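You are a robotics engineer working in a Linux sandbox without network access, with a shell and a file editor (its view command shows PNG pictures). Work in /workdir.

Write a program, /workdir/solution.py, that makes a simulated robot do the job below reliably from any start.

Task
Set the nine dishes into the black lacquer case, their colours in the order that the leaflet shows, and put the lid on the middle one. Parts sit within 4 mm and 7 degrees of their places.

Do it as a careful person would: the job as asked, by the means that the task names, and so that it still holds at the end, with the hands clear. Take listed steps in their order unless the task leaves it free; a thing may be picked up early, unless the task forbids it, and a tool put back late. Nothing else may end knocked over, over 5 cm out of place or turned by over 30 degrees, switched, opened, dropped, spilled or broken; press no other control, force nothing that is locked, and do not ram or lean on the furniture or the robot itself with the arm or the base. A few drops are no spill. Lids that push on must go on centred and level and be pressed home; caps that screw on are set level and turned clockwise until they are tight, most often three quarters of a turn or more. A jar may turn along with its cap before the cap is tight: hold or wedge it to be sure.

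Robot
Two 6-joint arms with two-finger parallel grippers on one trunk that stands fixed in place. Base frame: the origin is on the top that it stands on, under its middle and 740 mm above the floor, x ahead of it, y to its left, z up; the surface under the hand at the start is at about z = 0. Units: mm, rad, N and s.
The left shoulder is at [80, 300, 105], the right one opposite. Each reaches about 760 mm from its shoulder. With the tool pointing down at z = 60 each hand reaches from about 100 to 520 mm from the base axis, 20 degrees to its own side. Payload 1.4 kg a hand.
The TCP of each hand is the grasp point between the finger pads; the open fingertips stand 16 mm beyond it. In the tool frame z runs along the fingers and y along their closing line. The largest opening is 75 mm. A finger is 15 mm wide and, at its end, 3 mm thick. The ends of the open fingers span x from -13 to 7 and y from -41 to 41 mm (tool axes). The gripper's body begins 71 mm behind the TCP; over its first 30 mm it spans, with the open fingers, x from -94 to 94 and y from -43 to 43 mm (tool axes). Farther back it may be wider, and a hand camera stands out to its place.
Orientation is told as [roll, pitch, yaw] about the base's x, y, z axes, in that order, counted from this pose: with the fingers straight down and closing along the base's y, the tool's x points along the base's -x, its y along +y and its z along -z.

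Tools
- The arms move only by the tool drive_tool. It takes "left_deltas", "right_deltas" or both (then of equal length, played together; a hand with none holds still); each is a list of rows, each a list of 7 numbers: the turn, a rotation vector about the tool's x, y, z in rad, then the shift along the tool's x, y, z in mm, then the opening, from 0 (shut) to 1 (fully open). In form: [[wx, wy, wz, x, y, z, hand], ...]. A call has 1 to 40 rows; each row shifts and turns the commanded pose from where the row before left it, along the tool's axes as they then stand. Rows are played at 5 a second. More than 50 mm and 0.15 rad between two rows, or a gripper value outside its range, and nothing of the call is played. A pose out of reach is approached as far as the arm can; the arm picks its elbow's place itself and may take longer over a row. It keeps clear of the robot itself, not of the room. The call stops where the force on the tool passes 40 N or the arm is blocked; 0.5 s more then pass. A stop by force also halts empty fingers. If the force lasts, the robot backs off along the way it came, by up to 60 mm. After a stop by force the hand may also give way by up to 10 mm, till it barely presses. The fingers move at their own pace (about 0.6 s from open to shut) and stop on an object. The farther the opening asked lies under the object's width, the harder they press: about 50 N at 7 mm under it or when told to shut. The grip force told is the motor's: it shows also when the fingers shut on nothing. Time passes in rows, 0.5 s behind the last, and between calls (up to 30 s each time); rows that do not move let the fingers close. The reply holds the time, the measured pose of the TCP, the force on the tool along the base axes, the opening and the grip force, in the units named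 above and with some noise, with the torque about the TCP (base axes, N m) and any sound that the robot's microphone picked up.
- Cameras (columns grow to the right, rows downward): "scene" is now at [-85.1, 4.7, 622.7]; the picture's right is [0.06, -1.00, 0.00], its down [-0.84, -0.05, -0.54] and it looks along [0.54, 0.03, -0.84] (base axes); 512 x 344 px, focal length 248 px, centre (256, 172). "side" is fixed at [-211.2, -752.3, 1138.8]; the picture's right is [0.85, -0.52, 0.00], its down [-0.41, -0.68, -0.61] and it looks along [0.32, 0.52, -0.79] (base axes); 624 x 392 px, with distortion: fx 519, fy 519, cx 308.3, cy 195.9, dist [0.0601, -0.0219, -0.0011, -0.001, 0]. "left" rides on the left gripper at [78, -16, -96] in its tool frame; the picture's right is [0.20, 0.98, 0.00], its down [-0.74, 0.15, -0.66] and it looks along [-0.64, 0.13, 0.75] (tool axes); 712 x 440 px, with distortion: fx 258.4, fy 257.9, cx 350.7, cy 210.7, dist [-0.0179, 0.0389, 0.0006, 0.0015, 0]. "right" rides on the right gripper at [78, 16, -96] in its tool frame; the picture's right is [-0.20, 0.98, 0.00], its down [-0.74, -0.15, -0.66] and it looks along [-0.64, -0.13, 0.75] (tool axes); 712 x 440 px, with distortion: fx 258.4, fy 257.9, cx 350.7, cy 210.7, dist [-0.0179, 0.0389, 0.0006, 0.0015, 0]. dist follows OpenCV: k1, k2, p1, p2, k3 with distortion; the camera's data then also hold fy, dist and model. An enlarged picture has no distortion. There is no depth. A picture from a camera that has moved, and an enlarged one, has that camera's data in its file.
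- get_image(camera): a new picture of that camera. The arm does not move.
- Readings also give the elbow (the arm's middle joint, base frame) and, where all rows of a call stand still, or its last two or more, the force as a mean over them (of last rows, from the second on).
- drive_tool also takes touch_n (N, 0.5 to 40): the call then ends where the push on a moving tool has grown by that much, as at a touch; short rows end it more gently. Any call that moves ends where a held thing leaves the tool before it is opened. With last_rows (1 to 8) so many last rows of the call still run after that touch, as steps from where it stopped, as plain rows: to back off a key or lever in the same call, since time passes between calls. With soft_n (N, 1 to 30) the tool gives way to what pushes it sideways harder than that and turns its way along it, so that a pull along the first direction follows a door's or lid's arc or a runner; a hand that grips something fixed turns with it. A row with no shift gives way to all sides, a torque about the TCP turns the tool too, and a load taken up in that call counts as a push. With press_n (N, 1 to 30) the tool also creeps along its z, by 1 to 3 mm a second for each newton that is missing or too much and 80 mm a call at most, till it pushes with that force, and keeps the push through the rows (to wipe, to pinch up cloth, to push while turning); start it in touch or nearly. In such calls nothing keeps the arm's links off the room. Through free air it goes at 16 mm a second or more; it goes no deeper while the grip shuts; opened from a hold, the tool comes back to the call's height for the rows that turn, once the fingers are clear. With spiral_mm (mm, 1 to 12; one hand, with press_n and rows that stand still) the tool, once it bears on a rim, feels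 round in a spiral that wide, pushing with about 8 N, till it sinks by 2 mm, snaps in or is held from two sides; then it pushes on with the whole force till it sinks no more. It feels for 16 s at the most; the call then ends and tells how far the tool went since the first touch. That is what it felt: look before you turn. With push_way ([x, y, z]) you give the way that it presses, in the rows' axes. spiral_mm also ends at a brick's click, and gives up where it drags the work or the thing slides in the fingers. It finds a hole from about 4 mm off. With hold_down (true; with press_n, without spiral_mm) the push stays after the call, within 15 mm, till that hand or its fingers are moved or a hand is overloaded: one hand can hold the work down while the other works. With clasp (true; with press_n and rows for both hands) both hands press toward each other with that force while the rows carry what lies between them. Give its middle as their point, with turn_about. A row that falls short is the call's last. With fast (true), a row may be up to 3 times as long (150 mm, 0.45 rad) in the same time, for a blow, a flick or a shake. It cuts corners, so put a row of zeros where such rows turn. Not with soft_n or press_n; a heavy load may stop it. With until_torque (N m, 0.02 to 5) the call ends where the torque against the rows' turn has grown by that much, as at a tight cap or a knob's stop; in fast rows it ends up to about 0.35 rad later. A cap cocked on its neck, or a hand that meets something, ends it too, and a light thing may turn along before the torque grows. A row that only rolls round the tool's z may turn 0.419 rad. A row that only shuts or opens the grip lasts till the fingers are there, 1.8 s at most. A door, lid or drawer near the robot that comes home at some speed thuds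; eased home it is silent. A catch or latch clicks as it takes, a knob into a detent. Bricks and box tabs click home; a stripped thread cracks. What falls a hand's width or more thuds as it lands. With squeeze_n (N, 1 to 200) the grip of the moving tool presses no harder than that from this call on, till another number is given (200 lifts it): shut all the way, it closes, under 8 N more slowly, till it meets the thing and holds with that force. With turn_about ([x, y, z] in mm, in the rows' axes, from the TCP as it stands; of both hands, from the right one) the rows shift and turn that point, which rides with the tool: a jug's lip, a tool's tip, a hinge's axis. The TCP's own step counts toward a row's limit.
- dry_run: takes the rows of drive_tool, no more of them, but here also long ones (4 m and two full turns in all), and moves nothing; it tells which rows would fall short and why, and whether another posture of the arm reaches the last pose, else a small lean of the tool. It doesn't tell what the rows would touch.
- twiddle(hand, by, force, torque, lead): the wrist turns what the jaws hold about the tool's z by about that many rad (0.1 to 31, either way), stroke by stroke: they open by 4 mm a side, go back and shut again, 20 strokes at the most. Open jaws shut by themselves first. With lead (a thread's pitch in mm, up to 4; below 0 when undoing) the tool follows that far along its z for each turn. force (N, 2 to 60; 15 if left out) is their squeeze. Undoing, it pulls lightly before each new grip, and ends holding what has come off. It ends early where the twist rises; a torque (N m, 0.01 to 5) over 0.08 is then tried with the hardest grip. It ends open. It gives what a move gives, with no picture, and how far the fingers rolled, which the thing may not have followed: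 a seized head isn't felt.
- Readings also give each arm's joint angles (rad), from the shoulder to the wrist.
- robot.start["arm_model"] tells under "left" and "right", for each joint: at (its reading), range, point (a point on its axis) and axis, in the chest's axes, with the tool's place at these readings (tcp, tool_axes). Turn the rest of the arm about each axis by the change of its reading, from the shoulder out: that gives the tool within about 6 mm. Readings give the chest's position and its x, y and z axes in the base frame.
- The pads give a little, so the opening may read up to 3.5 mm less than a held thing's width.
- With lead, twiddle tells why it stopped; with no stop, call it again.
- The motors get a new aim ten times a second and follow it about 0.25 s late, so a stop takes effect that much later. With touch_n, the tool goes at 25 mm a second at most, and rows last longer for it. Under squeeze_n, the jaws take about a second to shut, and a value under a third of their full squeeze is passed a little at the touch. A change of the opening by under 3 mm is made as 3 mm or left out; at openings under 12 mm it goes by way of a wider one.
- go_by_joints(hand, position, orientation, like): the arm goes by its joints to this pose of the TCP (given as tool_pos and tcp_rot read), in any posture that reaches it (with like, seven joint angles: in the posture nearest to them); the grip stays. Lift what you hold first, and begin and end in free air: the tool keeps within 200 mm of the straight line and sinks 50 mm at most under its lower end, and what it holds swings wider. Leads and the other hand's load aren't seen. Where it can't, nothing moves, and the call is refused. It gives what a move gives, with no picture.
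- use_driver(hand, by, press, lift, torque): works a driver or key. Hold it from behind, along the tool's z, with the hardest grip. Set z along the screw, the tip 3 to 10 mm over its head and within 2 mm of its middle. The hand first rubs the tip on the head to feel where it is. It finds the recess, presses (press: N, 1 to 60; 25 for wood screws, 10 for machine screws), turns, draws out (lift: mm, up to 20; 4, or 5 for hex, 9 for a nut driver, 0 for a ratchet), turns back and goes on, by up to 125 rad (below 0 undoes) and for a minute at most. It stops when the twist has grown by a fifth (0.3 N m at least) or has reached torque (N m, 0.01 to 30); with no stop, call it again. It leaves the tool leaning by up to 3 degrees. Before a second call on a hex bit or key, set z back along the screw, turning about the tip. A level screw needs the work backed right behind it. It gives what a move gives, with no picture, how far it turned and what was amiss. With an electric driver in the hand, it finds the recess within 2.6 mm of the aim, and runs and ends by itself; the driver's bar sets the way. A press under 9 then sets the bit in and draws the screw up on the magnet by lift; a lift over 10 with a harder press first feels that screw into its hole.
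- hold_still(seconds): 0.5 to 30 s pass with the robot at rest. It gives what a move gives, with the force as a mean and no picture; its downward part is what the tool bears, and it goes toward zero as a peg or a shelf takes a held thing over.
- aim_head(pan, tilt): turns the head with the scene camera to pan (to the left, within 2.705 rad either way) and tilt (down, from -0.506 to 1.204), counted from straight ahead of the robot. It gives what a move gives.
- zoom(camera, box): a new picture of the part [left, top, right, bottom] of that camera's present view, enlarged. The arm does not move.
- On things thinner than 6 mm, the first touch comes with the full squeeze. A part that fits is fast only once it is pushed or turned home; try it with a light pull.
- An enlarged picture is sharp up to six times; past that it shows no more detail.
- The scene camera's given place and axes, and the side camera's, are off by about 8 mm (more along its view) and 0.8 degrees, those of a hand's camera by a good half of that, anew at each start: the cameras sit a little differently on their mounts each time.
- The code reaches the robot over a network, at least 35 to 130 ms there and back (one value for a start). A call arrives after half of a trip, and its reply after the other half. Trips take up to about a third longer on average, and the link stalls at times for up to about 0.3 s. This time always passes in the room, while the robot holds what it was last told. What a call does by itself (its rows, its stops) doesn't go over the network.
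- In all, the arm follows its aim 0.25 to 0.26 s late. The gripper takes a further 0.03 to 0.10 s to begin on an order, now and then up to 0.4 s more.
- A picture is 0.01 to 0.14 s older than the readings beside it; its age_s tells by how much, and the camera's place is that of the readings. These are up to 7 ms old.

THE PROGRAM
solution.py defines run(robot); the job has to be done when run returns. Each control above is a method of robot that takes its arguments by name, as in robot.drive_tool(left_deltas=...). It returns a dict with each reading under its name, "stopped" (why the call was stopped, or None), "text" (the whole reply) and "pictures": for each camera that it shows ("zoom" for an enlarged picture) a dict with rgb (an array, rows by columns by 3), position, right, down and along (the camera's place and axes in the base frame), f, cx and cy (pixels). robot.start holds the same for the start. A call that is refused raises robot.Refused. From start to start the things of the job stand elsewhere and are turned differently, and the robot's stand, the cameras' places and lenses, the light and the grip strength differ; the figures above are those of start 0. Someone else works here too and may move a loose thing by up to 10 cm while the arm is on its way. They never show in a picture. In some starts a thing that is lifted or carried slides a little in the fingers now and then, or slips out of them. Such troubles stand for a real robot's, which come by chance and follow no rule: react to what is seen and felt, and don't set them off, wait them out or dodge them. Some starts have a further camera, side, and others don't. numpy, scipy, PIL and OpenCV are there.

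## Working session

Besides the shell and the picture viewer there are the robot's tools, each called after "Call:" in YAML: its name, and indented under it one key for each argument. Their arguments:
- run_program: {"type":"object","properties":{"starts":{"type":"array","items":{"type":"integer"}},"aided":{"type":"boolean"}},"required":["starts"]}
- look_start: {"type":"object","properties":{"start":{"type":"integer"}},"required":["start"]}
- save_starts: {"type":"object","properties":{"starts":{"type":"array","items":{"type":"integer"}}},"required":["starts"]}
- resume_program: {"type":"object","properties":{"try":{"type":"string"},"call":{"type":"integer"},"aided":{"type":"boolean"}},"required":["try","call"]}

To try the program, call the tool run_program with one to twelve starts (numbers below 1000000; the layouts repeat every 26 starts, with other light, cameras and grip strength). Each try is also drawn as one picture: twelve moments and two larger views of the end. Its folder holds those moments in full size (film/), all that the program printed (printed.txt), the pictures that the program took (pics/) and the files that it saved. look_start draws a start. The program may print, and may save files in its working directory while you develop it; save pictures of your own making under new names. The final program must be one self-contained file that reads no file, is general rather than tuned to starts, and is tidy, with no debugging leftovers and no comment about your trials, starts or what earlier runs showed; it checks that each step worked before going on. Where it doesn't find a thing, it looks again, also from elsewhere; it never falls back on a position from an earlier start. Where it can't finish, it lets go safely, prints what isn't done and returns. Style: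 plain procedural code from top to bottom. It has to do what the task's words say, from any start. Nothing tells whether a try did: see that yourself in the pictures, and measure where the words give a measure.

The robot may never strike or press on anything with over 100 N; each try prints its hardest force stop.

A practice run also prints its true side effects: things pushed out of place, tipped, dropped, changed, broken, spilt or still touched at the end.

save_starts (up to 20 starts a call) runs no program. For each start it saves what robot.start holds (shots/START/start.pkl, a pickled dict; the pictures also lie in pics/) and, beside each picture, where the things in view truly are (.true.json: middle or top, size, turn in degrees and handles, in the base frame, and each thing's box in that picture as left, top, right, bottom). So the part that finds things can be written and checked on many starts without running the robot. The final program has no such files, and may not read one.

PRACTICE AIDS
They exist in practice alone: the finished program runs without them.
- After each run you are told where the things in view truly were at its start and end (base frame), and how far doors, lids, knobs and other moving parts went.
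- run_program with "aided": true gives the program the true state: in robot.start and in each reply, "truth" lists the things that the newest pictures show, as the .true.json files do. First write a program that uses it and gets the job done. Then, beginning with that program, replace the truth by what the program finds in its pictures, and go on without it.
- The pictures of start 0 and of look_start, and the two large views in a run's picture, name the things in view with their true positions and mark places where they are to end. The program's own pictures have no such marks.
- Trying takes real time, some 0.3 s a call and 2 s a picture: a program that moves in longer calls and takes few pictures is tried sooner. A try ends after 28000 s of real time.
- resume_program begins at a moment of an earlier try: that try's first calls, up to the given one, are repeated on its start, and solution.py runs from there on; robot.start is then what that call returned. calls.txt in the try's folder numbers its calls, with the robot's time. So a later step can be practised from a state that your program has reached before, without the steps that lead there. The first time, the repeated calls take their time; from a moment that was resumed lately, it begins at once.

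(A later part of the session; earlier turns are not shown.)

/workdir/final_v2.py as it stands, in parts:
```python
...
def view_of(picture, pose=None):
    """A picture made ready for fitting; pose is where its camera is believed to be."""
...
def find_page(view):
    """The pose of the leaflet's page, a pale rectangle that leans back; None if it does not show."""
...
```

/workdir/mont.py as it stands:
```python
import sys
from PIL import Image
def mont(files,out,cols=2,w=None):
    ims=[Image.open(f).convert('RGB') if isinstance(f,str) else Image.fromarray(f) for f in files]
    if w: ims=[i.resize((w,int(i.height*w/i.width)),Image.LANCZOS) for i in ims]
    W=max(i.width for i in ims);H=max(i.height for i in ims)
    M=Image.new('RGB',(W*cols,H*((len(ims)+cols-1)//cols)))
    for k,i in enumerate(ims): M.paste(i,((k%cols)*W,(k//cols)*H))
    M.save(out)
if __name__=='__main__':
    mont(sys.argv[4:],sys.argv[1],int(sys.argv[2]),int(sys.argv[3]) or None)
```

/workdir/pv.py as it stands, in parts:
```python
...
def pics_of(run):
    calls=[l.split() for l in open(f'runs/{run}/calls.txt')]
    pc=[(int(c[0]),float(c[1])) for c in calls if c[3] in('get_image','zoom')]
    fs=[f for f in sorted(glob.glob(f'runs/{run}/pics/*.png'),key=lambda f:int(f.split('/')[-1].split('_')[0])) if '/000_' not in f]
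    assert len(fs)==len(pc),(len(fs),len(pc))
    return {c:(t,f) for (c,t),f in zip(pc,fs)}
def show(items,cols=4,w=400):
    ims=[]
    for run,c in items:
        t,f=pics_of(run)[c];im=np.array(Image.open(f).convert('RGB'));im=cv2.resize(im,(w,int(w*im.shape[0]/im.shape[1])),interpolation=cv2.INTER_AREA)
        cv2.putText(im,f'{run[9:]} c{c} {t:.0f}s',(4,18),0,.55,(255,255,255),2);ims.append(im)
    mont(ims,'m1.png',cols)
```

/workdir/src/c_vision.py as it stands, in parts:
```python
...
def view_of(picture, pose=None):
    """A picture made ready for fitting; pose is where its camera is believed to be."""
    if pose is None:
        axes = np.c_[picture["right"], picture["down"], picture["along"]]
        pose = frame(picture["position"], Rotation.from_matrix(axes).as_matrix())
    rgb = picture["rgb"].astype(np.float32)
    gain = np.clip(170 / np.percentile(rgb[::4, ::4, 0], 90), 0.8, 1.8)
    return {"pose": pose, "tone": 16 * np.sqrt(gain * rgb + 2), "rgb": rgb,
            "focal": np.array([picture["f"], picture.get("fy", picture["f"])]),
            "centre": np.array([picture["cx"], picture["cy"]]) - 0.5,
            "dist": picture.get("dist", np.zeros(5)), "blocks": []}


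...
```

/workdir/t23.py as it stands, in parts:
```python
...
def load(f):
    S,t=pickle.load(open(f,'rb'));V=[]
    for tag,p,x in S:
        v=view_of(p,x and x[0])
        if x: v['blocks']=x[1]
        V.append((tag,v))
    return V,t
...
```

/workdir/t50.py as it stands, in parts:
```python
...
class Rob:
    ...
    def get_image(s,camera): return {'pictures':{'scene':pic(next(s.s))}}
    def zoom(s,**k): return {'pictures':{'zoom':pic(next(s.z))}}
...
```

```bash
cd /workdir && sed -n 860,1200p solution.py
```

```text
def figure_on(view, page):
    """The middle and the half width of the last large figure on the page, which shows the case from above."""
    across, along = np.meshgrid(np.arange(-200, 200.0), np.arange(4, 92.0))
    pale = sample(view["tone"][..., 2], project(view, carry(page, np.stack([across, along, 0 * across], -1))))
    ink = cv2.morphologyEx(np.uint8(pale < 0.85 * np.percentile(pale, 70)), cv2.MORPH_CLOSE, np.ones((3, 3)))
    outlines = cv2.findContours(ink, cv2.RETR_LIST, cv2.CHAIN_APPROX_SIMPLE)[0]
    solid = np.zeros_like(ink)
    for outline in outlines:
        if cv2.contourArea(outline) < 500:
            cv2.fillPoly(solid, [outline], 1)
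    solid = cv2.morphologyEx(solid | ink, cv2.MORPH_OPEN, cv2.getStructuringElement(cv2.MORPH_ELLIPSE, (21, 21)))
    _, _, stats, middles = cv2.connectedComponentsWithStats(solid)
    figures = [(x - 200, y + 4, np.sqrt(area / 3.31))
               for (x, y), area in zip(middles[1:], stats[1:, 4]) if 2000 < area < 8000]
    return max(figures, default=None)


def figure_tints(view, page, figure):
    """The colours of the figure's eight fields, from the near one round to the right."""
    patch = np.stack(np.meshgrid(np.linspace(-16, 16, 21), np.linspace(-17, 15, 21), [0]), -1).reshape(-1, 3)
    fields = np.array([carry(place_of(index), patch) * [1, 1, 0] for index in range(8)]) * figure[2] / CASE_RADIUS
    colours = sample(view["rgb"], project(view, carry(page, fields + [*figure[:2], 0])))
    return np.array([tint_of(colour) for colour in np.percentile(colours, 75, axis=1)])


# ---------------------------------------------------------------- choosing an arm and a grip

TILT_WORTH = {0.0: 0.02, 0.15: 0.1, 0.3: 0.08, 0.45: 0.04}


def holds_at(y, top, depth, width, opening, cant=0.0, cost=0.0):
    """The ways to hold a part with the fingers closing along its y axis and their tips at a depth under its top.

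    Each has the tool's pose in the part's frame as its grip. The cant lays the pads flat on a tapered wall.
    """
    holds = []
    for tilt, worth in TILT_WORTH.items():
        for yaw in (0, np.pi):
            tool = frame(axes=turn([cant, 0, 0])) @ pointing_down([0, 0, 0], yaw, tilt)
            tips = [-np.cos(yaw) * depth * (0.29 - 0.8 * np.tan(tilt)), y, top - depth + 6 * np.sin(tilt)]
            holds.append({"grip": frame(tips - 16 * tool[:3, 2]) @ tool, "worth": worth - cost, "width": width,
                          "opening": opening, "hover": depth + 11})
    return holds


# A ring dish is held across its ends or, where the arm has no room for that, by the wall of one end.
HOLDS = {"ring": holds_at(0, DISH_HEIGHT, 19, 56.5, 75) + holds_at(27, DISH_HEIGHT, 10, 2.6, 20, -0.06, 0.12)
                 + holds_at(-27, DISH_HEIGHT, 10, 2.6, 20, 0.06, 0.12),
         "bowl": holds_at(BOWL_RADIUS - BOWL_WALL / 2, BOWL_HEIGHT, 8.5, 2.6, 20, -0.04),
         "lid": holds_at(0, LID_HEIGHT, 15, 16, 45)}


def place_of(index):
    """Where a dish belongs in the case: the ring from the near side round to the right, then the bowl."""
    if index < 8:
        return upright([0, 0, CASE_FLOOR], index * EIGHTH) @ frame([0, -RING_RADIUS, 0])
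    return frame([0, 0, CASE_FLOOR])


def twins(kind, pose):
    """All the poses in which a thing looks and fits the same."""
    return np.array([pose @ upright([0, 0, 0], index * EIGHTH) for index in range(1 if kind == "ring" else 8)])


def carried(pose):
    """A part's pose, raised to where it passes over the others."""
    return raised(pose, max(CARRY_HEIGHT - pose[2, 3], 28))


def crowding(arm, tools):
    """By how much the gripper's body or its camera comes nearer to the arm's own foot than is safe."""
    body, camera = (np.linalg.norm((tools @ part)[..., :2, 3] - arm["chain"]["points"][0, :2], axis=-1)
                    for part in (frame([-44, 0, -120]), arm["mount"]))
    return np.maximum(np.maximum(170 - body, 120 - camera), 0)


def comfort(arm, kind, poses):
    """For each pose of a part and each hold, how well the arm can take or set it there; -1 if it cannot."""
    low = poses[:, None] @ np.array([hold["grip"] for hold in HOLDS[kind]])
    high = low.copy()
    high[..., 2, 3] += np.maximum(CARRY_HEIGHT - poses[:, None, 2, 3], 30)
    tools = np.array([low, high])
    room = np.minimum(leeway(arm["chain"], readings_for(arm, tools)) - 0.07, (clearance(arm, tools) - 12) / 150).min(0)
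    worth = np.minimum(room, 0.2) + 0.01 * room + [hold["worth"] for hold in HOLDS[kind]] - crowding(arm, low) / 200
    return np.where(room > 0, worth, -1)


def best_move(world, part, starts, goals, room=8):
    """The best arm and hold to carry a part from one of its start poses to one of the goals, or None."""
    moves, kind = [], part["kind"]
    for arm in world["arms"]:
        here, there = comfort(arm, kind, starts), comfort(arm, kind, goals)
        for index, worth in enumerate(np.minimum(here.max(0), there.max(0))):
            if worth > -0.2:
                moves.append({"merit": worth - 0.1 * part["failed"].count((arm["side"], index)),
                              "arm": arm, "index": index, "hold": HOLDS[kind][index],
                              "start": starts[here[:, index].argmax()], "goal": goals[there[:, index].argmax()]})
    for move in sorted(moves, key=lambda move: -move["merit"]):
        arm, grip, ends = move["arm"], move["hold"]["grip"], (move["start"], move["goal"])
        if (best_way(arm, *(carried(end) @ grip for end in ends))[0] > room
                and all(can_reach(arm, end @ grip) for end in ends)):
            return move
    return None


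def poses_on(spot):
    return np.array([upright(spot, yaw) for yaw in np.arange(16) * EIGHTH / 2])


def relay_move(world, part, goals, spots):
    """A move to a free spot from which the part can be taken anew and brought to its goal, or None."""
    kind = part["kind"]
    onward = [comfort(arm, kind, goals).max(0) for arm in world["arms"]]
    for spot in spots:
        poses = poses_on(spot)
        worth = np.max([np.minimum(comfort(arm, kind, poses), later).max(1)
                        for arm, later in zip(world["arms"], onward)], 0)
        if worth.max() > 0.15 and all(np.linalg.norm(spot - used) > 40 for used in part["relays"]):
            move = best_move(world, part, twins(kind, part["pose"]), poses[worth > 0.15])
            if move and best_move(world, part, twins(kind, move["goal"]), goals, 16):
                return move
    return None


# ---------------------------------------------------------------- looking with a hand's camera

def calibrate_camera(arm):
    """Find how the hand's camera truly sits from where the fingers show in its picture."""
    picture = arm["robot"].get_image(camera=arm["side"])["pictures"][arm["side"]]
    view = view_of(picture, arm["mount"])
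    pose, quality, _ = locate(view, fingers_shape(arm["opening"]), np.eye(4), spread_of(4.5, 0.007))
    if quality > 0.7:
        arm["mount"] = inverse(pose) @ arm["mount"]
    return quality > 0.7


def hand_view(arm):
    picture = arm["robot"].get_image(camera=arm["side"])["pictures"][arm["side"]]
    tool = tool_of(arm)
    view = view_of(picture, tool @ arm["mount"])
    view["blocks"] = [planes_of(carry(tool, solid)) for solid in fingers_shape(arm["opening"])["solids"]]
    return view


def behind(view, shape, pose):
    """The view with one more thing that may hide others."""
    return view | {"blocks": view["blocks"] + blocks_at(shape, pose)}


def sight(view, shape, prior, spreads):
    """A thing's pose in a view, sought ever wider round the prior; None where it does not show."""
    for spread in spreads:
        pose, quality, _ = locate(view, shape, prior, spread)
        if quality > 0.47 + 0.014 * spread[0]:
            return pose
    return None


def filled_case(world, without=None):
    """The case with all that sits in it, as one shape."""
    return joined([(SHAPES["case"], np.eye(4))] + [(SHAPES[part["kind"]], part["seat"]) for part in world["parts"]
                                                   if part["seat"] is not None and part is not without])


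def grips_right(arm):
    """Whether the fingers stand as far apart as the held part is wide."""
    width = arm["hold"]["width"]
    return abs(arm["opening"] - width) < min(4, 0.7 * width)


def is_empty(arm):
    return arm["opening"] < 0.3 * arm["hold"]["width"]


def look_at_held(arm, view):
    """Measure anew how the part lies in the fingers, since it may slide; tells whether it is still there."""
    shape, tool = SHAPES[arm["held"]["kind"]], tool_of(arm)
    before = tool @ inverse(arm["grip"])
    near, far = (locate(view, shape, before, np.array(spread))
                 for spread in ([1.5, 0.7, 1.5, 0.03, 0.03, 0.015], [6, 1, 6, 0.04, 0.15, 0.04]))
    pose, quality, _ = far if far[1] > near[1] + 0.15 or near[1] < 0.4 else near
    if quality < 0.35 or not grips_right(arm):
        return False
    arm["grip"] = inverse(pose) @ tool
    return True


def look_into_case(world, arm, case, spreads):
    """The case's pose as the hand's camera sees it past the held part; None if either is missing."""
    view = hand_view(arm)
    held = behind(view, SHAPES[arm["held"]["kind"]], tool_of(arm) @ inverse(arm["grip"]))
    case = sight(held, filled_case(world), case, spreads)
    if case is None or not look_at_held(arm, behind(view, filled_case(world), case)):
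        return None
    return case


# ---------------------------------------------------------------- taking and placing

STAGES = {"ring": [(46, 2.6), (19, 2.2), (7, 1.5), (-2, 1.7)], "bowl": [(46, 2.6), (22, 2.4), (7, 1.3), (-2, 1.5)],
          "lid": [(13, 1.2), (-4, 2.0)]}
RIB_DODGE, SQUEEZE = 1.3, 45


def corner_miss(kind, pose, goal):
    """How far the corners of a part's foot stand sideways from where they should."""
    foot = SHAPES[kind]["hull"] * [1, 1, 0]
    return np.linalg.norm((carry(pose, foot) - carry(goal, foot))[:, :2], axis=1).max()


def take(world, arm, part, pose, hold):
    """Grip a part and lift it; tells whether the hand holds it."""
    shape, grip = SHAPES[part["kind"]], hold["grip"]
    arm["hand"], arm["hold"] = hold["opening"] / 75, hold
    if not swing(arm, raised(pose, max(CARRY_HEIGHT - 10 - pose[2, 3], 42)) @ grip):
        return False
    others, nearby = filled_case(world), inverse(pose) @ world["case"]
    view = behind(hand_view(arm), others, pose @ nearby)
    seen = sight(view, shape, pose, [spread_of(8, 0.06), spread_of(16, 0.12)])
    if seen is None:
        return False
    pose = learn_errors(arm, seen, pose)
    for above, limit in ((hold["hover"], 3.0), (0, 2.0)):
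        for _ in range(3):
            glide(arm, pose @ frame([0, 0, above]) @ grip)
            view = behind(hand_view(arm), others, pose @ nearby)
            pose = sight(view, shape, pose, [spread_of(3, 0.03), spread_of(8, 0.1)])
            if pose is None:
                return False
            miss = np.linalg.norm(step_between(pose @ frame([0, 0, above]) @ grip, tool_of(arm))[:3])
            if miss < limit:
                break
        if miss > 2.5 * limit:
            return False
    set_fingers(arm, 0, SQUEEZE)
    arm["held"], arm["grip"] = part, inverse(pose) @ tool_of(arm)
    if not grips_right(arm):
        let_go(arm)
        return False
    return lift_clear(arm) and look_at_held(arm, hand_view(arm))


def let_go(arm):
    """Ease off, open the fingers and draw the hand up from the part."""
    part = arm["held"]
    part["pose"] = tool_of(arm) @ inverse(arm["grip"])
    send(arm, [arm["joints"] + arm["lead"].mean(0)] * 2)
    set_fingers(arm, max(arm["hold"]["width"] + 13, arm["opening"] + 8))
    arm["held"] = None
    glide(arm, raised(tool_of(arm), arm["hold"]["hover"] + 8))


def lower_onto(arm, pose):
    """Lower the held part towards a pose, step by step till something bears it; tells whether that came about."""
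    for above in (48, 36, 24, 14, 6, 0, -6, -12, -18):
        if not glide(arm, raised(pose, above) @ arm["grip"], 5.0, False):
            return arm["adrift"] or above < 0
        if (tool_of(arm) @ inverse(arm["grip"]))[2, 3] > pose[2, 3] + above + 5 + max(above, 0) / 6:
            break
    return True


def set_below(arm):
    """Lower the held part straight down till something bears it, and let go."""
    hanging = tool_of(arm) @ inverse(arm["grip"])
    lower_onto(arm, raised(hanging, -hanging[2, 3]))
    let_go(arm)


def set_down(arm, pose):
    """Stand the held part on a free spot of the table or of a board; tells whether it stands there."""
    if not swing(arm, carried(pose) @ arm["grip"]):
        return False
    look_at_held(arm, hand_view(arm))
    if is_empty(arm) or not lower_onto(arm, pose):
        return False
    let_go(arm)
    return True


def as_left(world, arm, kind, case, expected):
    """The pose in the case of a part that the fingers have just let go; the expected one where it does not show."""
    view, shape, others = hand_view(arm), SHAPES[kind], filled_case(world)
    case = sight(behind(view, shape, case @ expected), others, case, [spread_of(2, 0.015), spread_of(5, 0.03)])
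    if case is None:
        return expected
    pose = sight(behind(view, others, case), shape, case @ expected, [spread_of(2, 0.03), spread_of(5, 0.1)])
    return expected if pose is None else inverse(case) @ pose


def set_in(world, arm, place):
    """Lower the held part into its place, lining it up on the way; gives its pose in the case, or None.

    A part that hangs on something is raised again; a ring dish is then tried a little to the other side.
    """
    kind = arm["held"]["kind"]
    if not swing(arm, carried(world["case"] @ place) @ arm["grip"]):
        return None
    case = look_into_case(world, arm, world["case"], [spread_of(6, 0.03), spread_of(14, 0.07)])
    if case is None:
        return None
    case = learn_errors(arm, case, world["case"])
    stage, last, begun, setbacks, side = 0, len(STAGES[kind]) - 1, 0, 0, 0.0
    for attempt in range(24):
        above, limit = STAGES[kind][stage]
        aim = place @ frame([side, 0, 0])
        glide(arm, case @ raised(aim, above) @ arm["grip"], 5.0, stage < last)
        case = look_into_case(world, arm, case, [spread_of(1.5, 0.012), spread_of(5, 0.03)])
        if case is None:
            return None
        now = inverse(case) @ tool_of(arm) @ inverse(arm["grip"])
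        lined_up = min(corner_miss(kind, now, pose) for pose in (aim, place)) < limit * (1 + attempt / 20)
        height = now[2, 3] - place[2, 3]
        if stage == last and lined_up and height < 2 + attempt / 15:
            break
        if stage == last or height > 1.12 * above + 3.5 or (stage > 0 and not lined_up and attempt - begun > 3):
            if kind == "ring" and height > 2:
                side = -np.copysign(RIB_DODGE, step_between(place, now)[0])
            setbacks += 1
            stage, begun = max(stage - 1 - setbacks // 3 * 2, 0), attempt
        elif lined_up:
            stage, begun = stage + 1, attempt
    else:
        return None
    let_go(arm)
    return as_left(world, arm, kind, case, now)


# ---------------------------------------------------------------- surveying the table

HEAD_AIMS = [(0.0, 0.92), (0.25, 0.8), (-0.25, 0.8)]
COUNTS = {"ring": 8, "bowl": 1, "lid": 1}
STAND_HEIGHT = 7.0
FAIR, CLEAR = 0.7, 0.84


def scene_view(world):
    view = view_of(world["robot"].get_image(camera="scene")["pictures"]["scene"])
    return view | {"pose": view["pose"] @ world["mount"]}
```

```bash
cd /workdir && sed -n 1200,1562p solution.py
```

```text
def close_view(world, middle, half_width):
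    """An enlarged picture of the scene camera round a point."""
    wide = world["wide"]
    half = half_width * wide["focal"][0] / carry(inverse(wide["pose"]), middle)[2] * np.array([1, 0.68])
    centre = np.clip(project(wide, middle), half, wide["rgb"].shape[1::-1] - half)
    reply = world["robot"].zoom(camera="scene", box=np.r_[centre - half, centre + half].round(1).clip(0).tolist())
    return view_of(reply["pictures"]["zoom"], wide["pose"])


def aim_head(world, pan, tilt):
    world["robot"].aim_head(pan=pan, tilt=tilt)
    world["wide"] = scene_view(world)


def calibrate_head(world):
    """Find how the scene camera truly sits: the arms' plates are known, and the case stands level with them."""
    wide = world["wide"]
    told = wide["pose"]
    pose, quality, _ = locate(wide, joined([(SHAPES["plates"], inverse(told))]), told, spread_of(8, 0.014, rise=12))
    if quality > FAIR:
        wide["pose"] = told @ inverse(pose) @ told
    middle = np.array([290.0, 0, 0])
    case = case_in(world, close_view(world, middle, 260), middle)
    if case is not None and quality > FAIR:
        pivot = frame([(PLATE_BACK + PLATE_FRONT) / 2, 0, 0])
        pitch = turn([0, case[2, 3] / (case[0, 3] - pivot[0, 3]), 0])
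        wide["pose"] = pivot @ frame(axes=pitch) @ inverse(pivot) @ wide["pose"]
    world["mount"] = inverse(told) @ wide["pose"]


def lookouts(world, first=None):
    """Views that together cover the table, each with the point round which to search it. The last are the hands'."""
    if first is not None:
        yield close_view(world, first + 20 * UP, 170), first * [1, 1, 0]
    for y in (380, -380, 0):
        middle = np.array([280.0, y, 0])
        yield close_view(world, middle, 270), middle
    arms = sorted(world["arms"], key=lambda arm: 0 if first is None else -first[1] * arm["chain"]["points"][0, 1])
    for bearing, radius in ((1.1, 200), (0.6, 200), (1.5, 170), (0, 200), (-0.7, 200), (0.8, 330), (0.3, 330)):
        for arm in arms:
            goal = aside(arm, bearing, radius, 0)
            if clearance(arm, goal) > 20 and swing(arm, goal):
                view = hand_view(arm)
                yield view, point_under(view, view["centre"] * [1, 0.6], 0)


def case_in(world, view, centre):
    """The case's pose in a view, turned as little as may be from how it was known; None if it does not show."""
    shape, best, merit = filled_case(world), None, FAIR - 0.1
    for guess in likely_poses(view, shape, centre, 2 * np.pi, 8):
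        pose, quality, _ = locate(view, shape, guess, spread_of(5, 0.02, 0.05, 8))
        quality -= 0.04 * abs(wrapped(yaw_of(pose) - yaw_of(world["case"])))
        if quality > merit:
            best, merit = pose, quality
    return best


def find_case(world):
    """Find where the case stands now; gives the view in which it shows, or None."""
    for view, centre in lookouts(world, world["case"][:3, 3]):
        pose, quality, _ = locate(view, filled_case(world), world["case"], spread_of(3, 0.02, 0.03, 6))
        if quality < CLEAR - 0.04:
            pose = case_in(world, view, centre)
        if pose is not None:
            world["case"] = upright(slid_to(view, pose, 0)[:3, 3], yaw_of(pose))
            return view
    return None


def sighting(world, view, kind, guess):
    """A part of this kind near a guessed pose, with its colour and how clearly it shows; or None."""
    shape = SHAPES[kind]
    view = behind(view, filled_case(world), world["case"])
    view["blocks"].append(world["leaflet"])
    pose, quality, _ = locate(view, shape, guess, spread_of(5, 0.1, 0.08, 6))
    rim = carry(pose, shape["hull"][len(shape["hull"]) // 2:])
    tint = food_tint(view, kind, pose)
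    covered = hidden(view["pose"][:3, 3], rim, view["blocks"]).sum()
    if quality < FAIR or tint is None or covered > 1 or not in_picture(view, project(view, rim)).all():
        return None
    if kind == "lid" and tint[2] > tint_of(np.percentile(view["rgb"], 75, (0, 1)))[2] - 0.35:
        return None
    if abs(pose[2, 3] - guess[2, 3]) < 22:
        pose = slid_to(view, pose, guess[2, 3])
    return {"kind": kind, "pose": pose, "quality": quality - 0.08 * covered, "tint": tint}


def sightings(world, kinds, first=None):
    """The loose parts of these kinds that have shown so far, the clearest first; anew after each lookout."""
    seen = []
    taken = [world["case"] @ part["seat"] for part in world["parts"]
             if part["seat"] is not None and part["kind"] in kinds]
    for view, centre in lookouts(world, None if first is None else first[:3, 3]):
        for kind in kinds:
            period = 2 * np.pi if kind == "ring" else EIGHTH
            guesses = likely_poses(view, SHAPES[kind], centre + STAND_HEIGHT * UP, period, 2 * COUNTS[kind] + 1)
            seen += [sighting(world, view, kind, guess) for guess in guesses + [first] * (first is not None)]
        kept = []
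        for thing in sorted(filter(None, seen), key=lambda thing: -thing["quality"]):
            others = taken + [other["pose"] for other in kept]
            if all(np.linalg.norm((thing["pose"] - pose)[:2, 3]) > 42 for pose in others):
                kept.append(thing)
        yield kept


def find_all_parts(world):
    """The eight ring dishes, the bowl and the lid, in lists by kind; None if one of them does not show."""
    for seen in sightings(world, list(COUNTS)):
        found = {kind: [thing for thing in seen if thing["kind"] == kind][:count] for kind, count in COUNTS.items()}
        complete = all(len(found[kind]) == count for kind, count in COUNTS.items())
        if complete and all(thing["quality"] > CLEAR for things in found.values() for thing in things):
            break
    return found if complete else None


def looks_like(world, part, tint):
    """Whether a colour is near a part's own, and not clearly nearer to that of another part of its kind."""
    nearest = min(np.linalg.norm(tint - other["tint"]) for other in world["parts"] if other["kind"] == part["kind"])
    return np.linalg.norm(tint - part["tint"]) < min(nearest + 0.05, 0.55)


def find_part(world, part):
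    """Find where a part stands now, by its shape and colour; tells whether it shows."""
    for seen in sightings(world, [part["kind"]], part["pose"]):
        found = [thing for thing in seen if looks_like(world, part, thing["tint"])]
        if found and found[0]["quality"] > CLEAR - 0.04:
            break
    if found:
        part["pose"] = found[0]["pose"]
    return bool(found)


def read_leaflet(world):
    """The colours that the leaflet shows round the ring, or None. It also notes the room that the leaflet takes."""
    for index, aim in enumerate(HEAD_AIMS):
        if index:
            aim_head(world, *aim)
        page = find_page(world["wide"])
        if page is None:
            continue
        view = close_view(world, carry(page, [0, PAGE_SIZE[1] / 2, 0]), 270)
        page = locate(view, SHAPES["page"], page, spread_of(3, 0.01))[0]
        figure = figure_on(view, page)
        if figure is None:
            continue
        tints = figure_tints(close_view(world, carry(page, [*figure[:2], 0]), 120), page, figure)
        corners = carry(page, SHAPES["page"]["hull"])
        world["leaflet"] = planes_of(np.r_[corners, corners[:2] + LEAFLET_DEPTH * unit(page[:3, 1] * [1, 1, 0])])
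        if index:
            aim_head(world, *HEAD_AIMS[0])
        return tints
    return None


def standardised(tints):
    """Colours measured against their own range, since print is duller than food.

    Lightness counts only above the mean: the drawing hatches dark food with pale lines.
    """
    return np.maximum((tints - tints.mean(0)) / tints.std(0), [-np.inf, -np.inf, 0])


def in_leaflet_order(dishes, printed):
    """The dishes in the order of the printed colours."""
    unlike = standardised(printed)[:, None] - standardised(np.array([dish["tint"] for dish in dishes]))
    return [dishes[index] for index in linear_sum_assignment((unlike ** 2).sum(2))[1]]


def free_spots(world, part):
    """Spots with room for a part and the fingers; first those near the part that look bare and flat."""
    view = scene_view(world)
    grid = np.stack(np.meshgrid(np.arange(40, 500, 2.5), np.arange(-500, 501, 2.5), [4], indexing="ij"), -1)[:, :, 0]
    tone = cv2.GaussianBlur(sample(view["tone"], project(view, grid)), (0, 0), 1.2)
    bare = np.linalg.norm(np.gradient(tone, axis=(0, 1)), axis=(0, 3)) < 4
    room = 2.5 * cv2.distanceTransform(np.uint8(bare), cv2.DIST_L2, 5)[::10, ::10].ravel()
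    spots = grid[::10, ::10].reshape(-1, 3)
    if lean_of(part["pose"]) < 0.05:
        spots, room = np.r_[spots, [[*part["pose"][:2, 3], 4]]], np.r_[room, 50]
    keep = (spots[:, 0] > 110) & (spots[:, 0] < 430) & (np.abs(spots[:, 1]) < np.where(spots[:, 0] > 230, 480, 200))
    keep &= np.linalg.norm(spots - world["case"][:3, 3], axis=1) > CASE_RADIUS + 65
    keep &= ~hidden(UP * 1000, spots + [60, 0, 5], [world["leaflet"]])
    for other in world["parts"]:
        if other is not part and other["seat"] is None:
            keep &= np.linalg.norm(spots - other["pose"][:3, 3], axis=1) > 100
    cost = np.linalg.norm(spots - part["pose"][:3, 3], axis=1) + 20 * np.maximum(48 - room, 0)
    return spots[keep][np.argsort(cost[keep])]


# ---------------------------------------------------------------- the job

ROUNDS = 36
ACCEPTED_MISS = {"ring": 2.6, "bowl": 2.0, "lid": 2.6}


def place_for(world, part):
    """Where a part is to sit, in the case's frame. The lid goes on the bowl, within its play towards the middle."""
    if part["kind"] == "lid":
        bowl = world["parts"][8]["seat"]
        return frame([*-bowl[:2, 3] / 3, BOWL_HEIGHT - LID_PLUG]) @ bowl
    return place_of(part["index"])


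def middle_of(part, pose):
    return pose @ frame(SHAPES[part["kind"]]["hull"][-1] * UP / 2)


def sits_well(part, pose, place, limit):
    miss = step_between(middle_of(part, place), middle_of(part, pose))
    return np.linalg.norm(miss[:2]) < limit and abs(miss[2]) < limit + 0.5 and np.linalg.norm(miss[3:]) < 0.03 * limit


def check_seats(world, view):
    """Give up the seat of a part that no longer sits in its place and that the fingers can still get at."""
    inside = [part for part in world["parts"]
              if part["seat"] is not None or np.linalg.norm((part["pose"] - world["case"])[:2, 3]) < CASE_RADIUS]
    case = locate(view, filled_case(world), world["case"], spread_of(3, 0.02, 0.03, 6))[0]
    for part in inside:
        if part["seat"] is None or part["kind"] != inside[-1]["kind"]:
            continue
        shape = SHAPES[part["kind"]]
        rim = frame(shape["hull"][-1] * UP)
        place = min(twins(part["kind"], place_for(world, part)), key=lambda twin: np.abs(twin - part["seat"]).sum())
        pose, quality, _ = locate(behind(view, filled_case(world, part), case), shape, case @ part["seat"],
                                  spread_of(2.5, 0.04, 0.04, 3))
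        pose = inverse(case) @ slid_to(view, pose @ rim, (case @ place @ rim)[2, 3]) @ inverse(rim)
        part["pose"] = world["case"] @ pose
        if quality < 0.5 or not sits_well(part, pose, place, 3.4 + 0.5 * part["settings"]):
            part["seat"] = None


def refuges(world, move):
    """Poses in which to stand the held part: on a near free spot, on one that is easier to reach, where it was."""
    arm, part = move["arm"], move["arm"]["held"]
    spots = free_spots(world, part)
    for least in (0.1, 0.195):
        for spot in spots:
            ease = comfort(arm, part["kind"], poses_on(spot))[:, move["index"]] - move["hold"]["worth"]
            if ease.max() > least:
                yield poses_on(spot)[ease.argmax()]
                break
    yield move["start"]


def put_aside(world, move):
    """Stand the held part, which cannot go into the case now, on the table; at worst right under the hand."""
    arm = move["arm"]
    if not is_empty(arm) and not any(set_down(arm, pose) or is_empty(arm) for pose in refuges(world, move)):
        set_below(arm)
    arm["held"] = None


def bring(world, part):
    """One go at a part: into its place, or to a spot from where it can get there. False if no arm has a way."""
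    kind = part["kind"]
    goals = twins(kind, world["case"] @ place_for(world, part))
    move = direct = best_move(world, part, twins(kind, part["pose"]), goals)
    if direct is None or direct["merit"] < 0.06:
        relay = relay_move(world, part, goals, free_spots(world, part))
        if relay and (direct is None or relay["merit"] > direct["merit"] + 0.03):
            move = relay
    if move is None:
        return False
    arm, place = move["arm"], inverse(world["case"]) @ move["goal"]
    done = take(world, arm, part, move["start"], move["hold"])
    if done and move is direct:
        pose = set_in(world, arm, place)
        done = pose is not None and sits_well(part, pose, place, ACCEPTED_MISS[kind] + 0.3 * part["settings"])
        if pose is not None:
            part["pose"], part["settings"] = world["case"] @ pose, part["settings"] + 1
        if done:
            part["seat"] = upright([*middle_of(part, pose)[:2, 3], place[2, 3]], yaw_of(pose))
    elif done:
        done = set_down(arm, move["goal"])
        part["relays"].append(move["goal"][:3, 3])
    if not done:
        part["failed"].append((arm["side"], move["index"]))
    if arm["held"]:
        put_aside(world, move)
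    park(arm)
    return True


def park_both(world):
    for arm in world["arms"]:
        park(arm)


def get_ready(world):
    """Calibrate the cameras, read the leaflet and find the things; gives what is amiss, or None."""
    for arm in world["arms"]:
        calibrated = calibrate_camera(arm)
        park(arm)
        if not calibrated:
            calibrate_camera(arm)
    aim_head(world, *HEAD_AIMS[0])
    calibrate_head(world)
    printed = read_leaflet(world)
    if printed is None:
        return "the leaflet cannot be read"
    for arm, other in zip(world["arms"], world["arms"][::-1]):
        feet = (octagon(45) + [30, 0], octagon(55) + other["chain"]["points"][0, :2])
        arm["obstacles"] = [world["leaflet"]] + [planes_of(prism(foot, 0, 400)) for foot in feet]
    if find_case(world) is None:
        return "the case is not to be seen"
    park_both(world)
    found = find_all_parts(world)
    if found is None:
        return "not all the dishes and the lid are to be seen"
    names = [f"ring dish {number}" for number in range(1, 9)] + ["the middle dish", "the lid"]
    for index, thing in enumerate(in_leaflet_order(found["ring"], printed) + found["bowl"] + found["lid"]):
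        world["parts"].append(thing | {"name": names[index], "index": index, "seat": None,
                                       "failed": [], "relays": [], "settings": 0})
    return None


def fill_case(world):
    """Set the parts in, in their order, and check the case after each; gives what is amiss, or None."""
    for _ in range(ROUNDS):
        park_both(world)
        view = find_case(world)
        if view is None:
            return "the case is not to be seen"
        check_seats(world, view)
        part = next((part for part in world["parts"] if part["seat"] is None), None)
        if part is None:
            return None
        park_both(world)
        if not find_part(world, part):
            return f"{part['name']} is not to be seen standing upright"
        park_both(world)
        if not bring(world, part):
            return f"no arm can bring {part['name']} to its place"
    return "too many goes went wrong"


def withdraw(arm):
    """After a refused call: put down what the hand holds and take it away, as far as the robot allows."""
    try:
        regain_aim(arm)
        if arm["held"]:
            set_below(arm)
        park(arm)
    except arm["robot"].Refused as refusal:
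        print(f"The {arm['side']} hand could not be taken away ({refusal}).")


def run(robot):
    world = {"robot": robot, "arms": [arm_of(robot, side) for side in ("left", "right")], "parts": [],
             "mount": np.eye(4), "case": upright([310, 0, 0], -np.pi / 2)}
    try:
        amiss = get_ready(world) or fill_case(world)
        park_both(world)
    except robot.Refused as refusal:
        amiss = f"the robot refused a call ({refusal})"
        for arm in world["arms"]:
            withdraw(arm)
    if amiss:
        left = [part["name"] for part in world["parts"] if part["seat"] is None] or ["everything"]
        print(f"Not done: {amiss}. Still to be set in: {', '.join(left)}.")
    else:
        print("Done: the nine dishes are in the case and the lid is on the middle one.")
```

```bash
cd /workdir && ls -d */ | head -50; cat t51.py; cat pv.py; cat mk.sh; cat ed.py; cat an.sh
```

```text
pics/
runs/
shots/
src/
src_old1/
src_old2/
src_old3/
src_old4/
src_old5/
start0/
import sys,glob,numpy as np,cv2
from PIL import Image
for r in sorted(sum([glob.glob(f'runs/{p}_*') for p in sys.argv[1:]],[])):
    fs=sorted(glob.glob(r+'/film/*.png'))
    def mid(f):
        a=np.array(Image.open(f).convert('RGB')).astype(float);h,w=a.shape[:2]
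        b=a[int(.2*h):int(.36*h),int(.15*w):int(.85*w)];m=(b[...,2]>.62*b[...,0])&(b[...,2]>90)
        m=cv2.morphologyEx(m.astype(np.uint8),cv2.MORPH_CLOSE,np.ones((25,25)))
        n,l,s,c=cv2.connectedComponentsWithStats(m)
        if n<2: return -1
        k=1+s[1:,4].argmax();return int(s[k,0]+s[k,2]/2)
    xs=[mid(f) for f in fs[1:]]
    if abs(np.median(xs[:3])-xs[-1])>6 or abs(xs[0]-xs[-1])>10: print(r,xs)
import glob,sys,cv2,numpy as np
from PIL import Image
from mont import mont
def pics_of(run):
    calls=[l.split() for l in open(f'runs/{run}/calls.txt')]
    pc=[(int(c[0]),float(c[1])) for c in calls if c[3] in('get_image','zoom')]
    fs=[f for f in sorted(glob.glob(f'runs/{run}/pics/*.png'),key=lambda f:int(f.split('/')[-1].split('_')[0])) if '/000_' not in f]
    assert len(fs)==len(pc),(len(fs),len(pc))
    return {c:(t,f) for (c,t),f in zip(pc,fs)}
def show(items,cols=4,w=400):
    ims=[]
    for run,c in items:
        t,f=pics_of(run)[c];im=np.array(Image.open(f).convert('RGB'));im=cv2.resize(im,(w,int(w*im.shape[0]/im.shape[1])),interpolation=cv2.INTER_AREA)
        cv2.putText(im,f'{run[9:]} c{c} {t:.0f}s',(4,18),0,.55,(255,255,255),2);ims.append(im)
    mont(ims,'m1.png',cols)
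#!/bin/bash
cd /workdir; cat src/[a-j]_*.py "$@" > solution.py; python3 -c "import ast;ast.parse(open('solution.py').read())"
def sub(p,*pairs):
    s=open(p).read()
    for a,b in pairs:
        assert s.count(a)==1,(p,a,s.count(a))
        s=s.replace(a,b)
    open(p,'w').write(s)
#!/bin/bash
for d in runs/$1*; do echo "== $d"; grep -E "FAILED|STOP |LOST|SLID|NOT WELL|DROPPED|ASIDE|False|SOUND|SHORT|REJECT|regain|all |lowered" $d/log.txt | cut -c1-130; grep END $d/log.txt | sed -E 's/.*T \[(.*)\] tilt ([0-9]*) yaw (.*)/(\1|\2|\3)/; s/ //g' | tr '\n' ' '; echo; done
```

```bash
cd /workdir && d=$(ls -d */023* */*/023* 2>/dev/null | head -20); echo "$d"; find . -maxdepth 3 -name "*023*" | head -20
```

```text
runs/023_start208
runs/023_start210
runs/023_start211
runs/023_start214
runs/023_start216
runs/023_start217
runs/023_start219
runs/023_start220
runs/023_start222
runs/023_start223
runs/023_start225
runs/023_start226
./runs/023_start216
./runs/023_start210
./runs/023_start211
./runs/023_start220
./runs/023_start219
./runs/023_start226
./runs/023_start222
./runs/023_start214
./runs/023_start217
./runs/023_start208
./runs/023_start223
./runs/023_start225
```

```bash
cd /workdir && ls runs/023_start211 runs/023_start211/film; sed -n 55,110p runs/023_start211/calls.txt | cut -c1-220; python3 t51.py 023
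```

```text
runs/023_start211:
calls.txt
film
film.png
pics
printed.txt
solution.py

runs/023_start211/film:
00_0s.png
01_45s.png
02_94s.png
03_125s.png
04_185s.png
05_266s.png
06_387s.png
07_521s.png
08_714s.png
09_839s.png
10_993s.png
11_1168s.png
55 102.3 s drive_tool
56 102.4 s get_image
57 104.6 s drive_tool
58 107.2 s drive_tool
59 108.6 s drive_tool
60 110.0 s drive_tool
61 110.1 s get_image
62 118.8 s drive_tool
63 123.2 s drive_tool
64 124.0 s go_by_joints
65 124.0 s zoom
66 124.3 s zoom
67 125.3 s dry_run
68 125.4 s dry_run
69 134.2 s drive_tool
70 141.4 s drive_tool
71 141.5 s get_image
72 143.8 s drive_tool
73 143.8 s get_image
74 145.1 s drive_tool
75 145.2 s get_image
76 146.6 s drive_tool
77 146.7 s get_image
78 147.9 s drive_tool
79 156.6 s drive_tool
80 164.0 s drive_tool
81 164.0 s zoom
82 164.4 s zoom
83 165.3 s dry_run
84 165.4 s dry_run
85 174.3 s drive_tool
86 178.7 s drive_tool
87 178.8 s get_image
88 181.0 s drive_tool
89 181.1 s get_image
90 182.7 s drive_tool
91 182.8 s get_image
92 184.9 s drive_tool
93 187.7 s drive_tool
94 187.8 s get_image
95 193.8 s drive_tool
96 193.9 s get_image
97 196.1 s drive_tool
98 196.2 s get_image
99 198.7 s drive_tool
100 198.8 s get_image
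101 199.9 s drive_tool
102 200.0 s get_image
103 201.5 s drive_tool
104 201.6 s get_image
105 203.3 s drive_tool
106 203.4 s get_image
107 204.5 s drive_tool
108 206.3 s drive_tool
109 208.3 s drive_tool
110 208.4 s get_image
runs/023_start211 [210, 210, 210, 143, 143, 143, 143, 143, 143, 143, 142]
```

```bash
cd /workdir && python3 - <<'E'
from pv import *
p=pics_of('023_start211')
print({c:v for c,v in p.items() if 60<=c<=90})
show([('023_start211',c) for c in (65,66,71,73,75,77,81,82,87)],3,520)
E
python3 - <<'E'
import json,glob
import sys
sys.path.insert(0,'/workdir')
import os
os.chdir('/workdir')
from pv import *
p=pics_of('023_start211')
for c in (56,61,71,73,75,77,87):
    j=json.load(open(p[c][1].replace('.png','.json')))
    print(c,p[c][1],[round(v) for v in j['position']])
E
```

```text
{61: (110.1, 'runs/023_start211/pics/074_left.png'), 65: (124.0, 'runs/023_start211/pics/079_zoom.png'), 66: (124.3, 'runs/023_start211/pics/080_zoom.png'), 71: (141.5, 'runs/023_start211/pics/088_right.png'), 73: (143.8, 'runs/023_start211/pics/090_right.png'), 75: (145.2, 'runs/023_start211/pics/092_right.png'), 77: (146.7, 'runs/023_start211/pics/094_right.png'), 81: (164.0, 'runs/023_start211/pics/099_zoom.png'), 82: (164.4, 'runs/023_start211/pics/100_zoom.png'), 87: (178.8, 'runs/023_start211/pics/107_left.png'), 89: (181.1, 'runs/023_start211/pics/109_left.png')}
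56 runs/023_start211/pics/068_left.png [188, 288, 120]
61 runs/023_start211/pics/074_left.png [174, 296, 183]
71 runs/023_start211/pics/088_right.png [212, 82, 158]
73 runs/023_start211/pics/090_right.png [217, 80, 131]
75 runs/023_start211/pics/092_right.png [219, 80, 132]
77 runs/023_start211/pics/094_right.png [220, 79, 132]
87 runs/023_start211/pics/107_left.png [217, 287, 184]
```

View /workdir/m1.png

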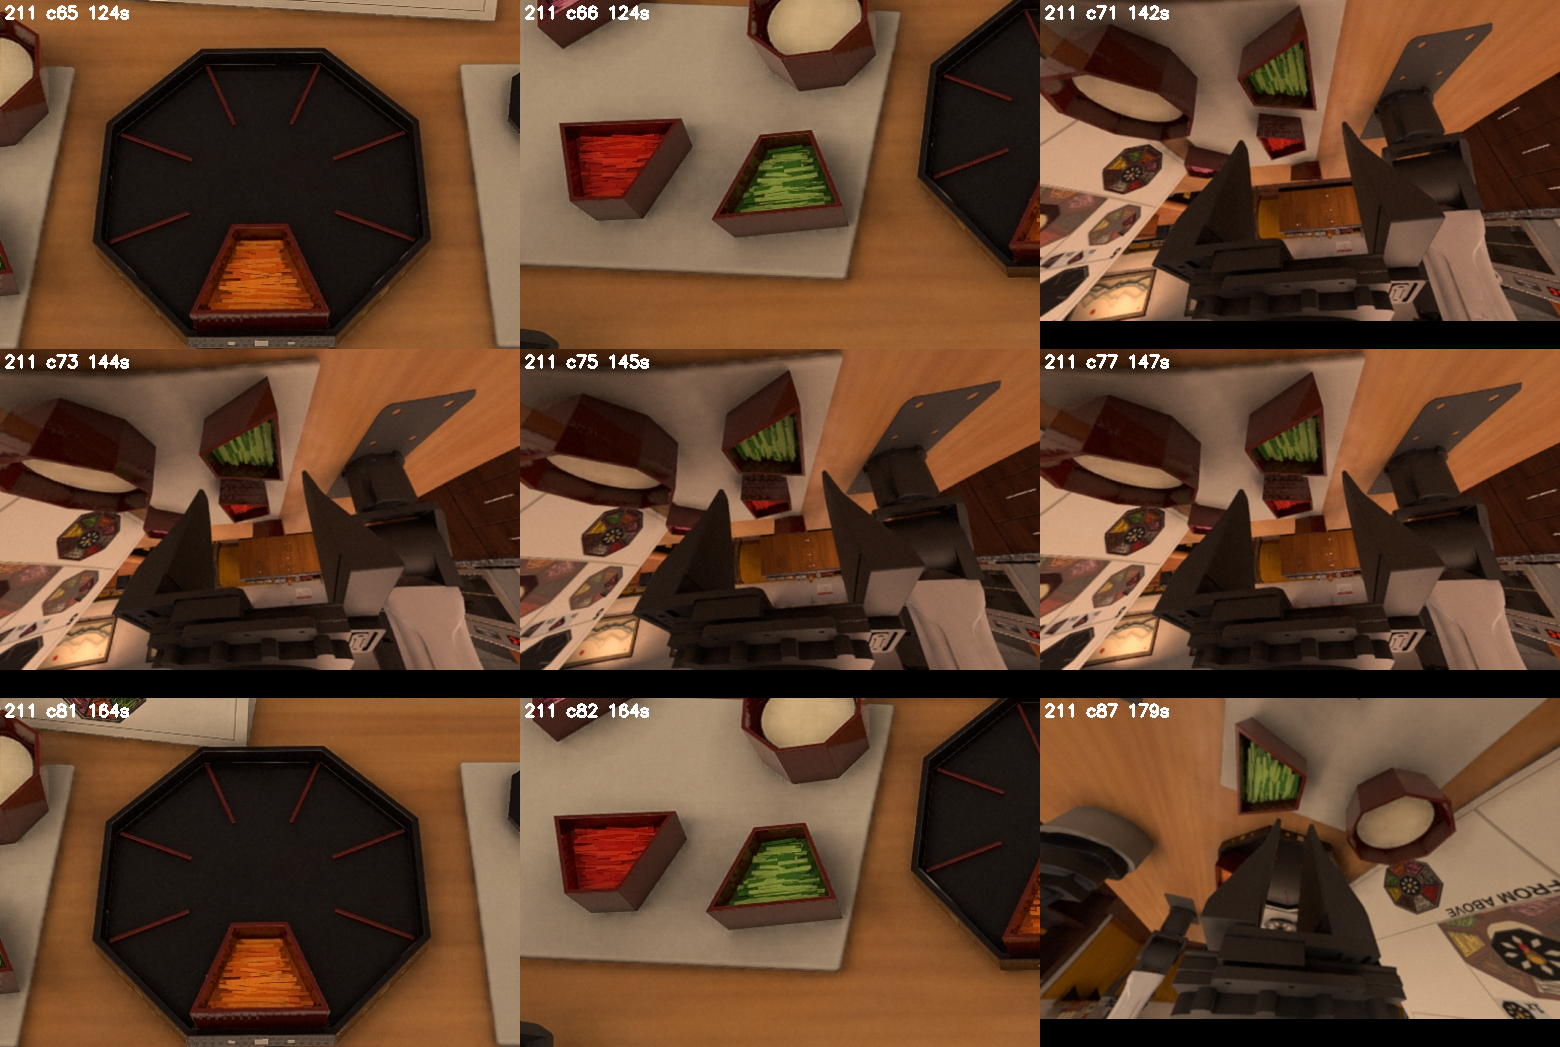

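View /workdir/runs/023_start211/film.png

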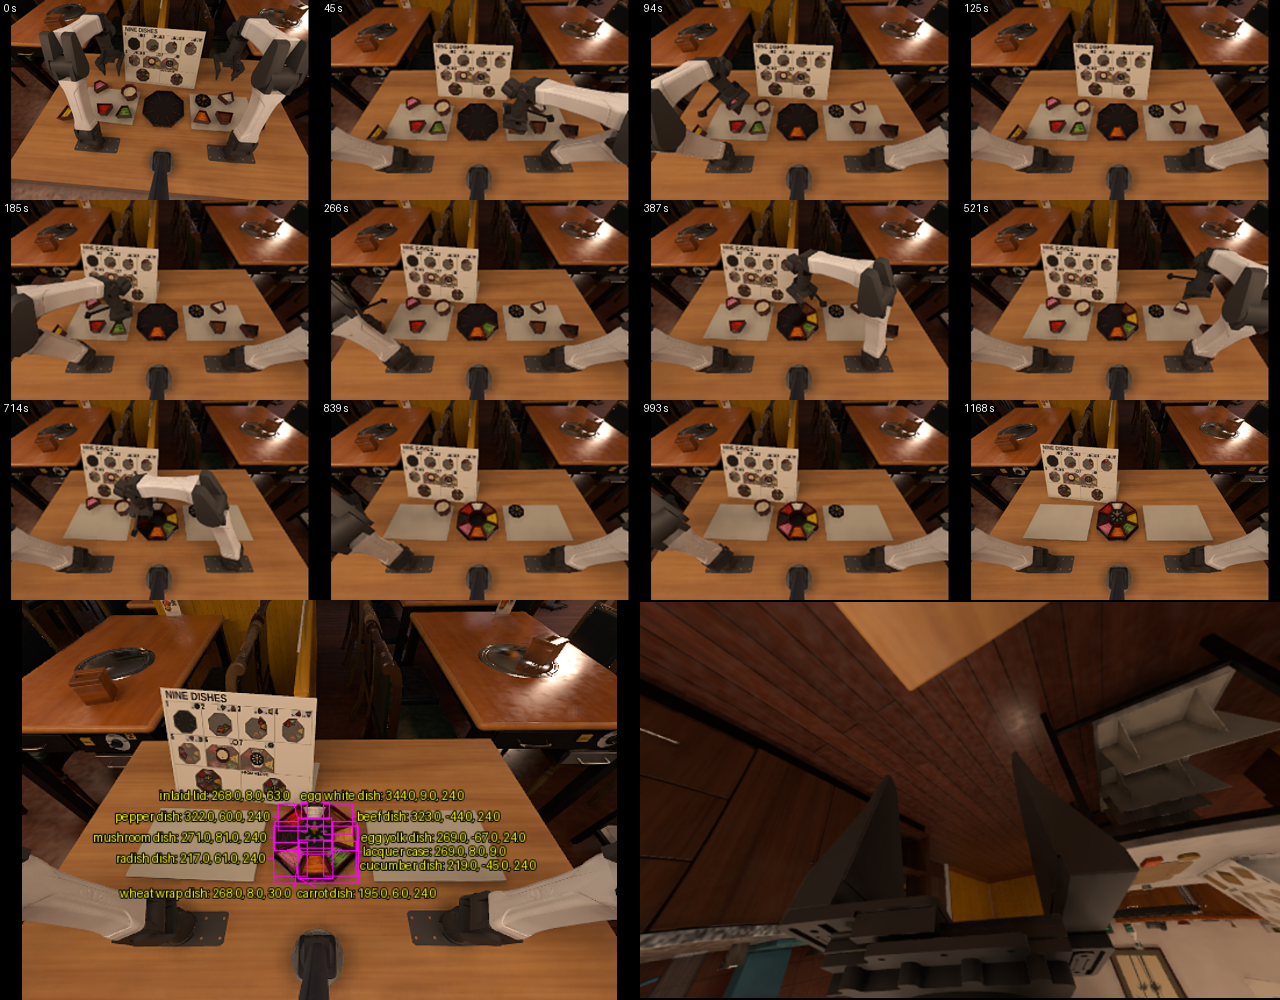

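```bash
cd /workdir && cat > t52.py <<'E'
import json,glob,numpy as np
from PIL import Image
import final_v2 as S
from pv import pics_of
run='023_start211'
p=pics_of(run)
def load(f):
    j=json.load(open(f.replace('.png','.json')));j['rgb']=np.array(Image.open(f).convert('RGB'));return j
for c,(t,f) in p.items():
    if 'scene' in f:
        v=S.view_of(load(f));pg=S.find_page(v)
        print(c,t,f,None if pg is None else (pg[:3,3].round(0),round(np.degrees(np.arctan2(pg[1,0],pg[0,0])),1)))
E
python3 t52.py; python3 -c "
from PIL import Image
print(Image.open('/workdir/runs/023_start211/film/03_125s.png').size)"
```

```text
8 21.5 runs/023_start211/pics/010_scene.png (array([402.,  48.,  17.]), np.float64(-94.8))
218 404.7 runs/023_start211/pics/251_scene.png (array([384., 232.,  16.]), np.float64(-98.6))
243 436.8 runs/023_start211/pics/277_scene.png (array([384., 232.,  16.]), np.float64(-98.6))
(640, 400)
```

```bash
cd /workdir && cat > diag.py <<'E'


def run(robot):
    s = robot.start
    for k in s:
        if k.startswith("right_") or k in ("clock", "stopped", "text"):
            print(k, s[k])
    pic = robot.get_image(camera="scene")["pictures"]["scene"]
    pg = find_page(view_of(pic))
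    print("page", None if pg is None else pg[:3, 3].round())
    robot.zoom(camera="scene", box=[130, 40, 400, 222])
    robot.get_image(camera="right")
E
./mk.sh diag.py
```

```text
(no output)
```

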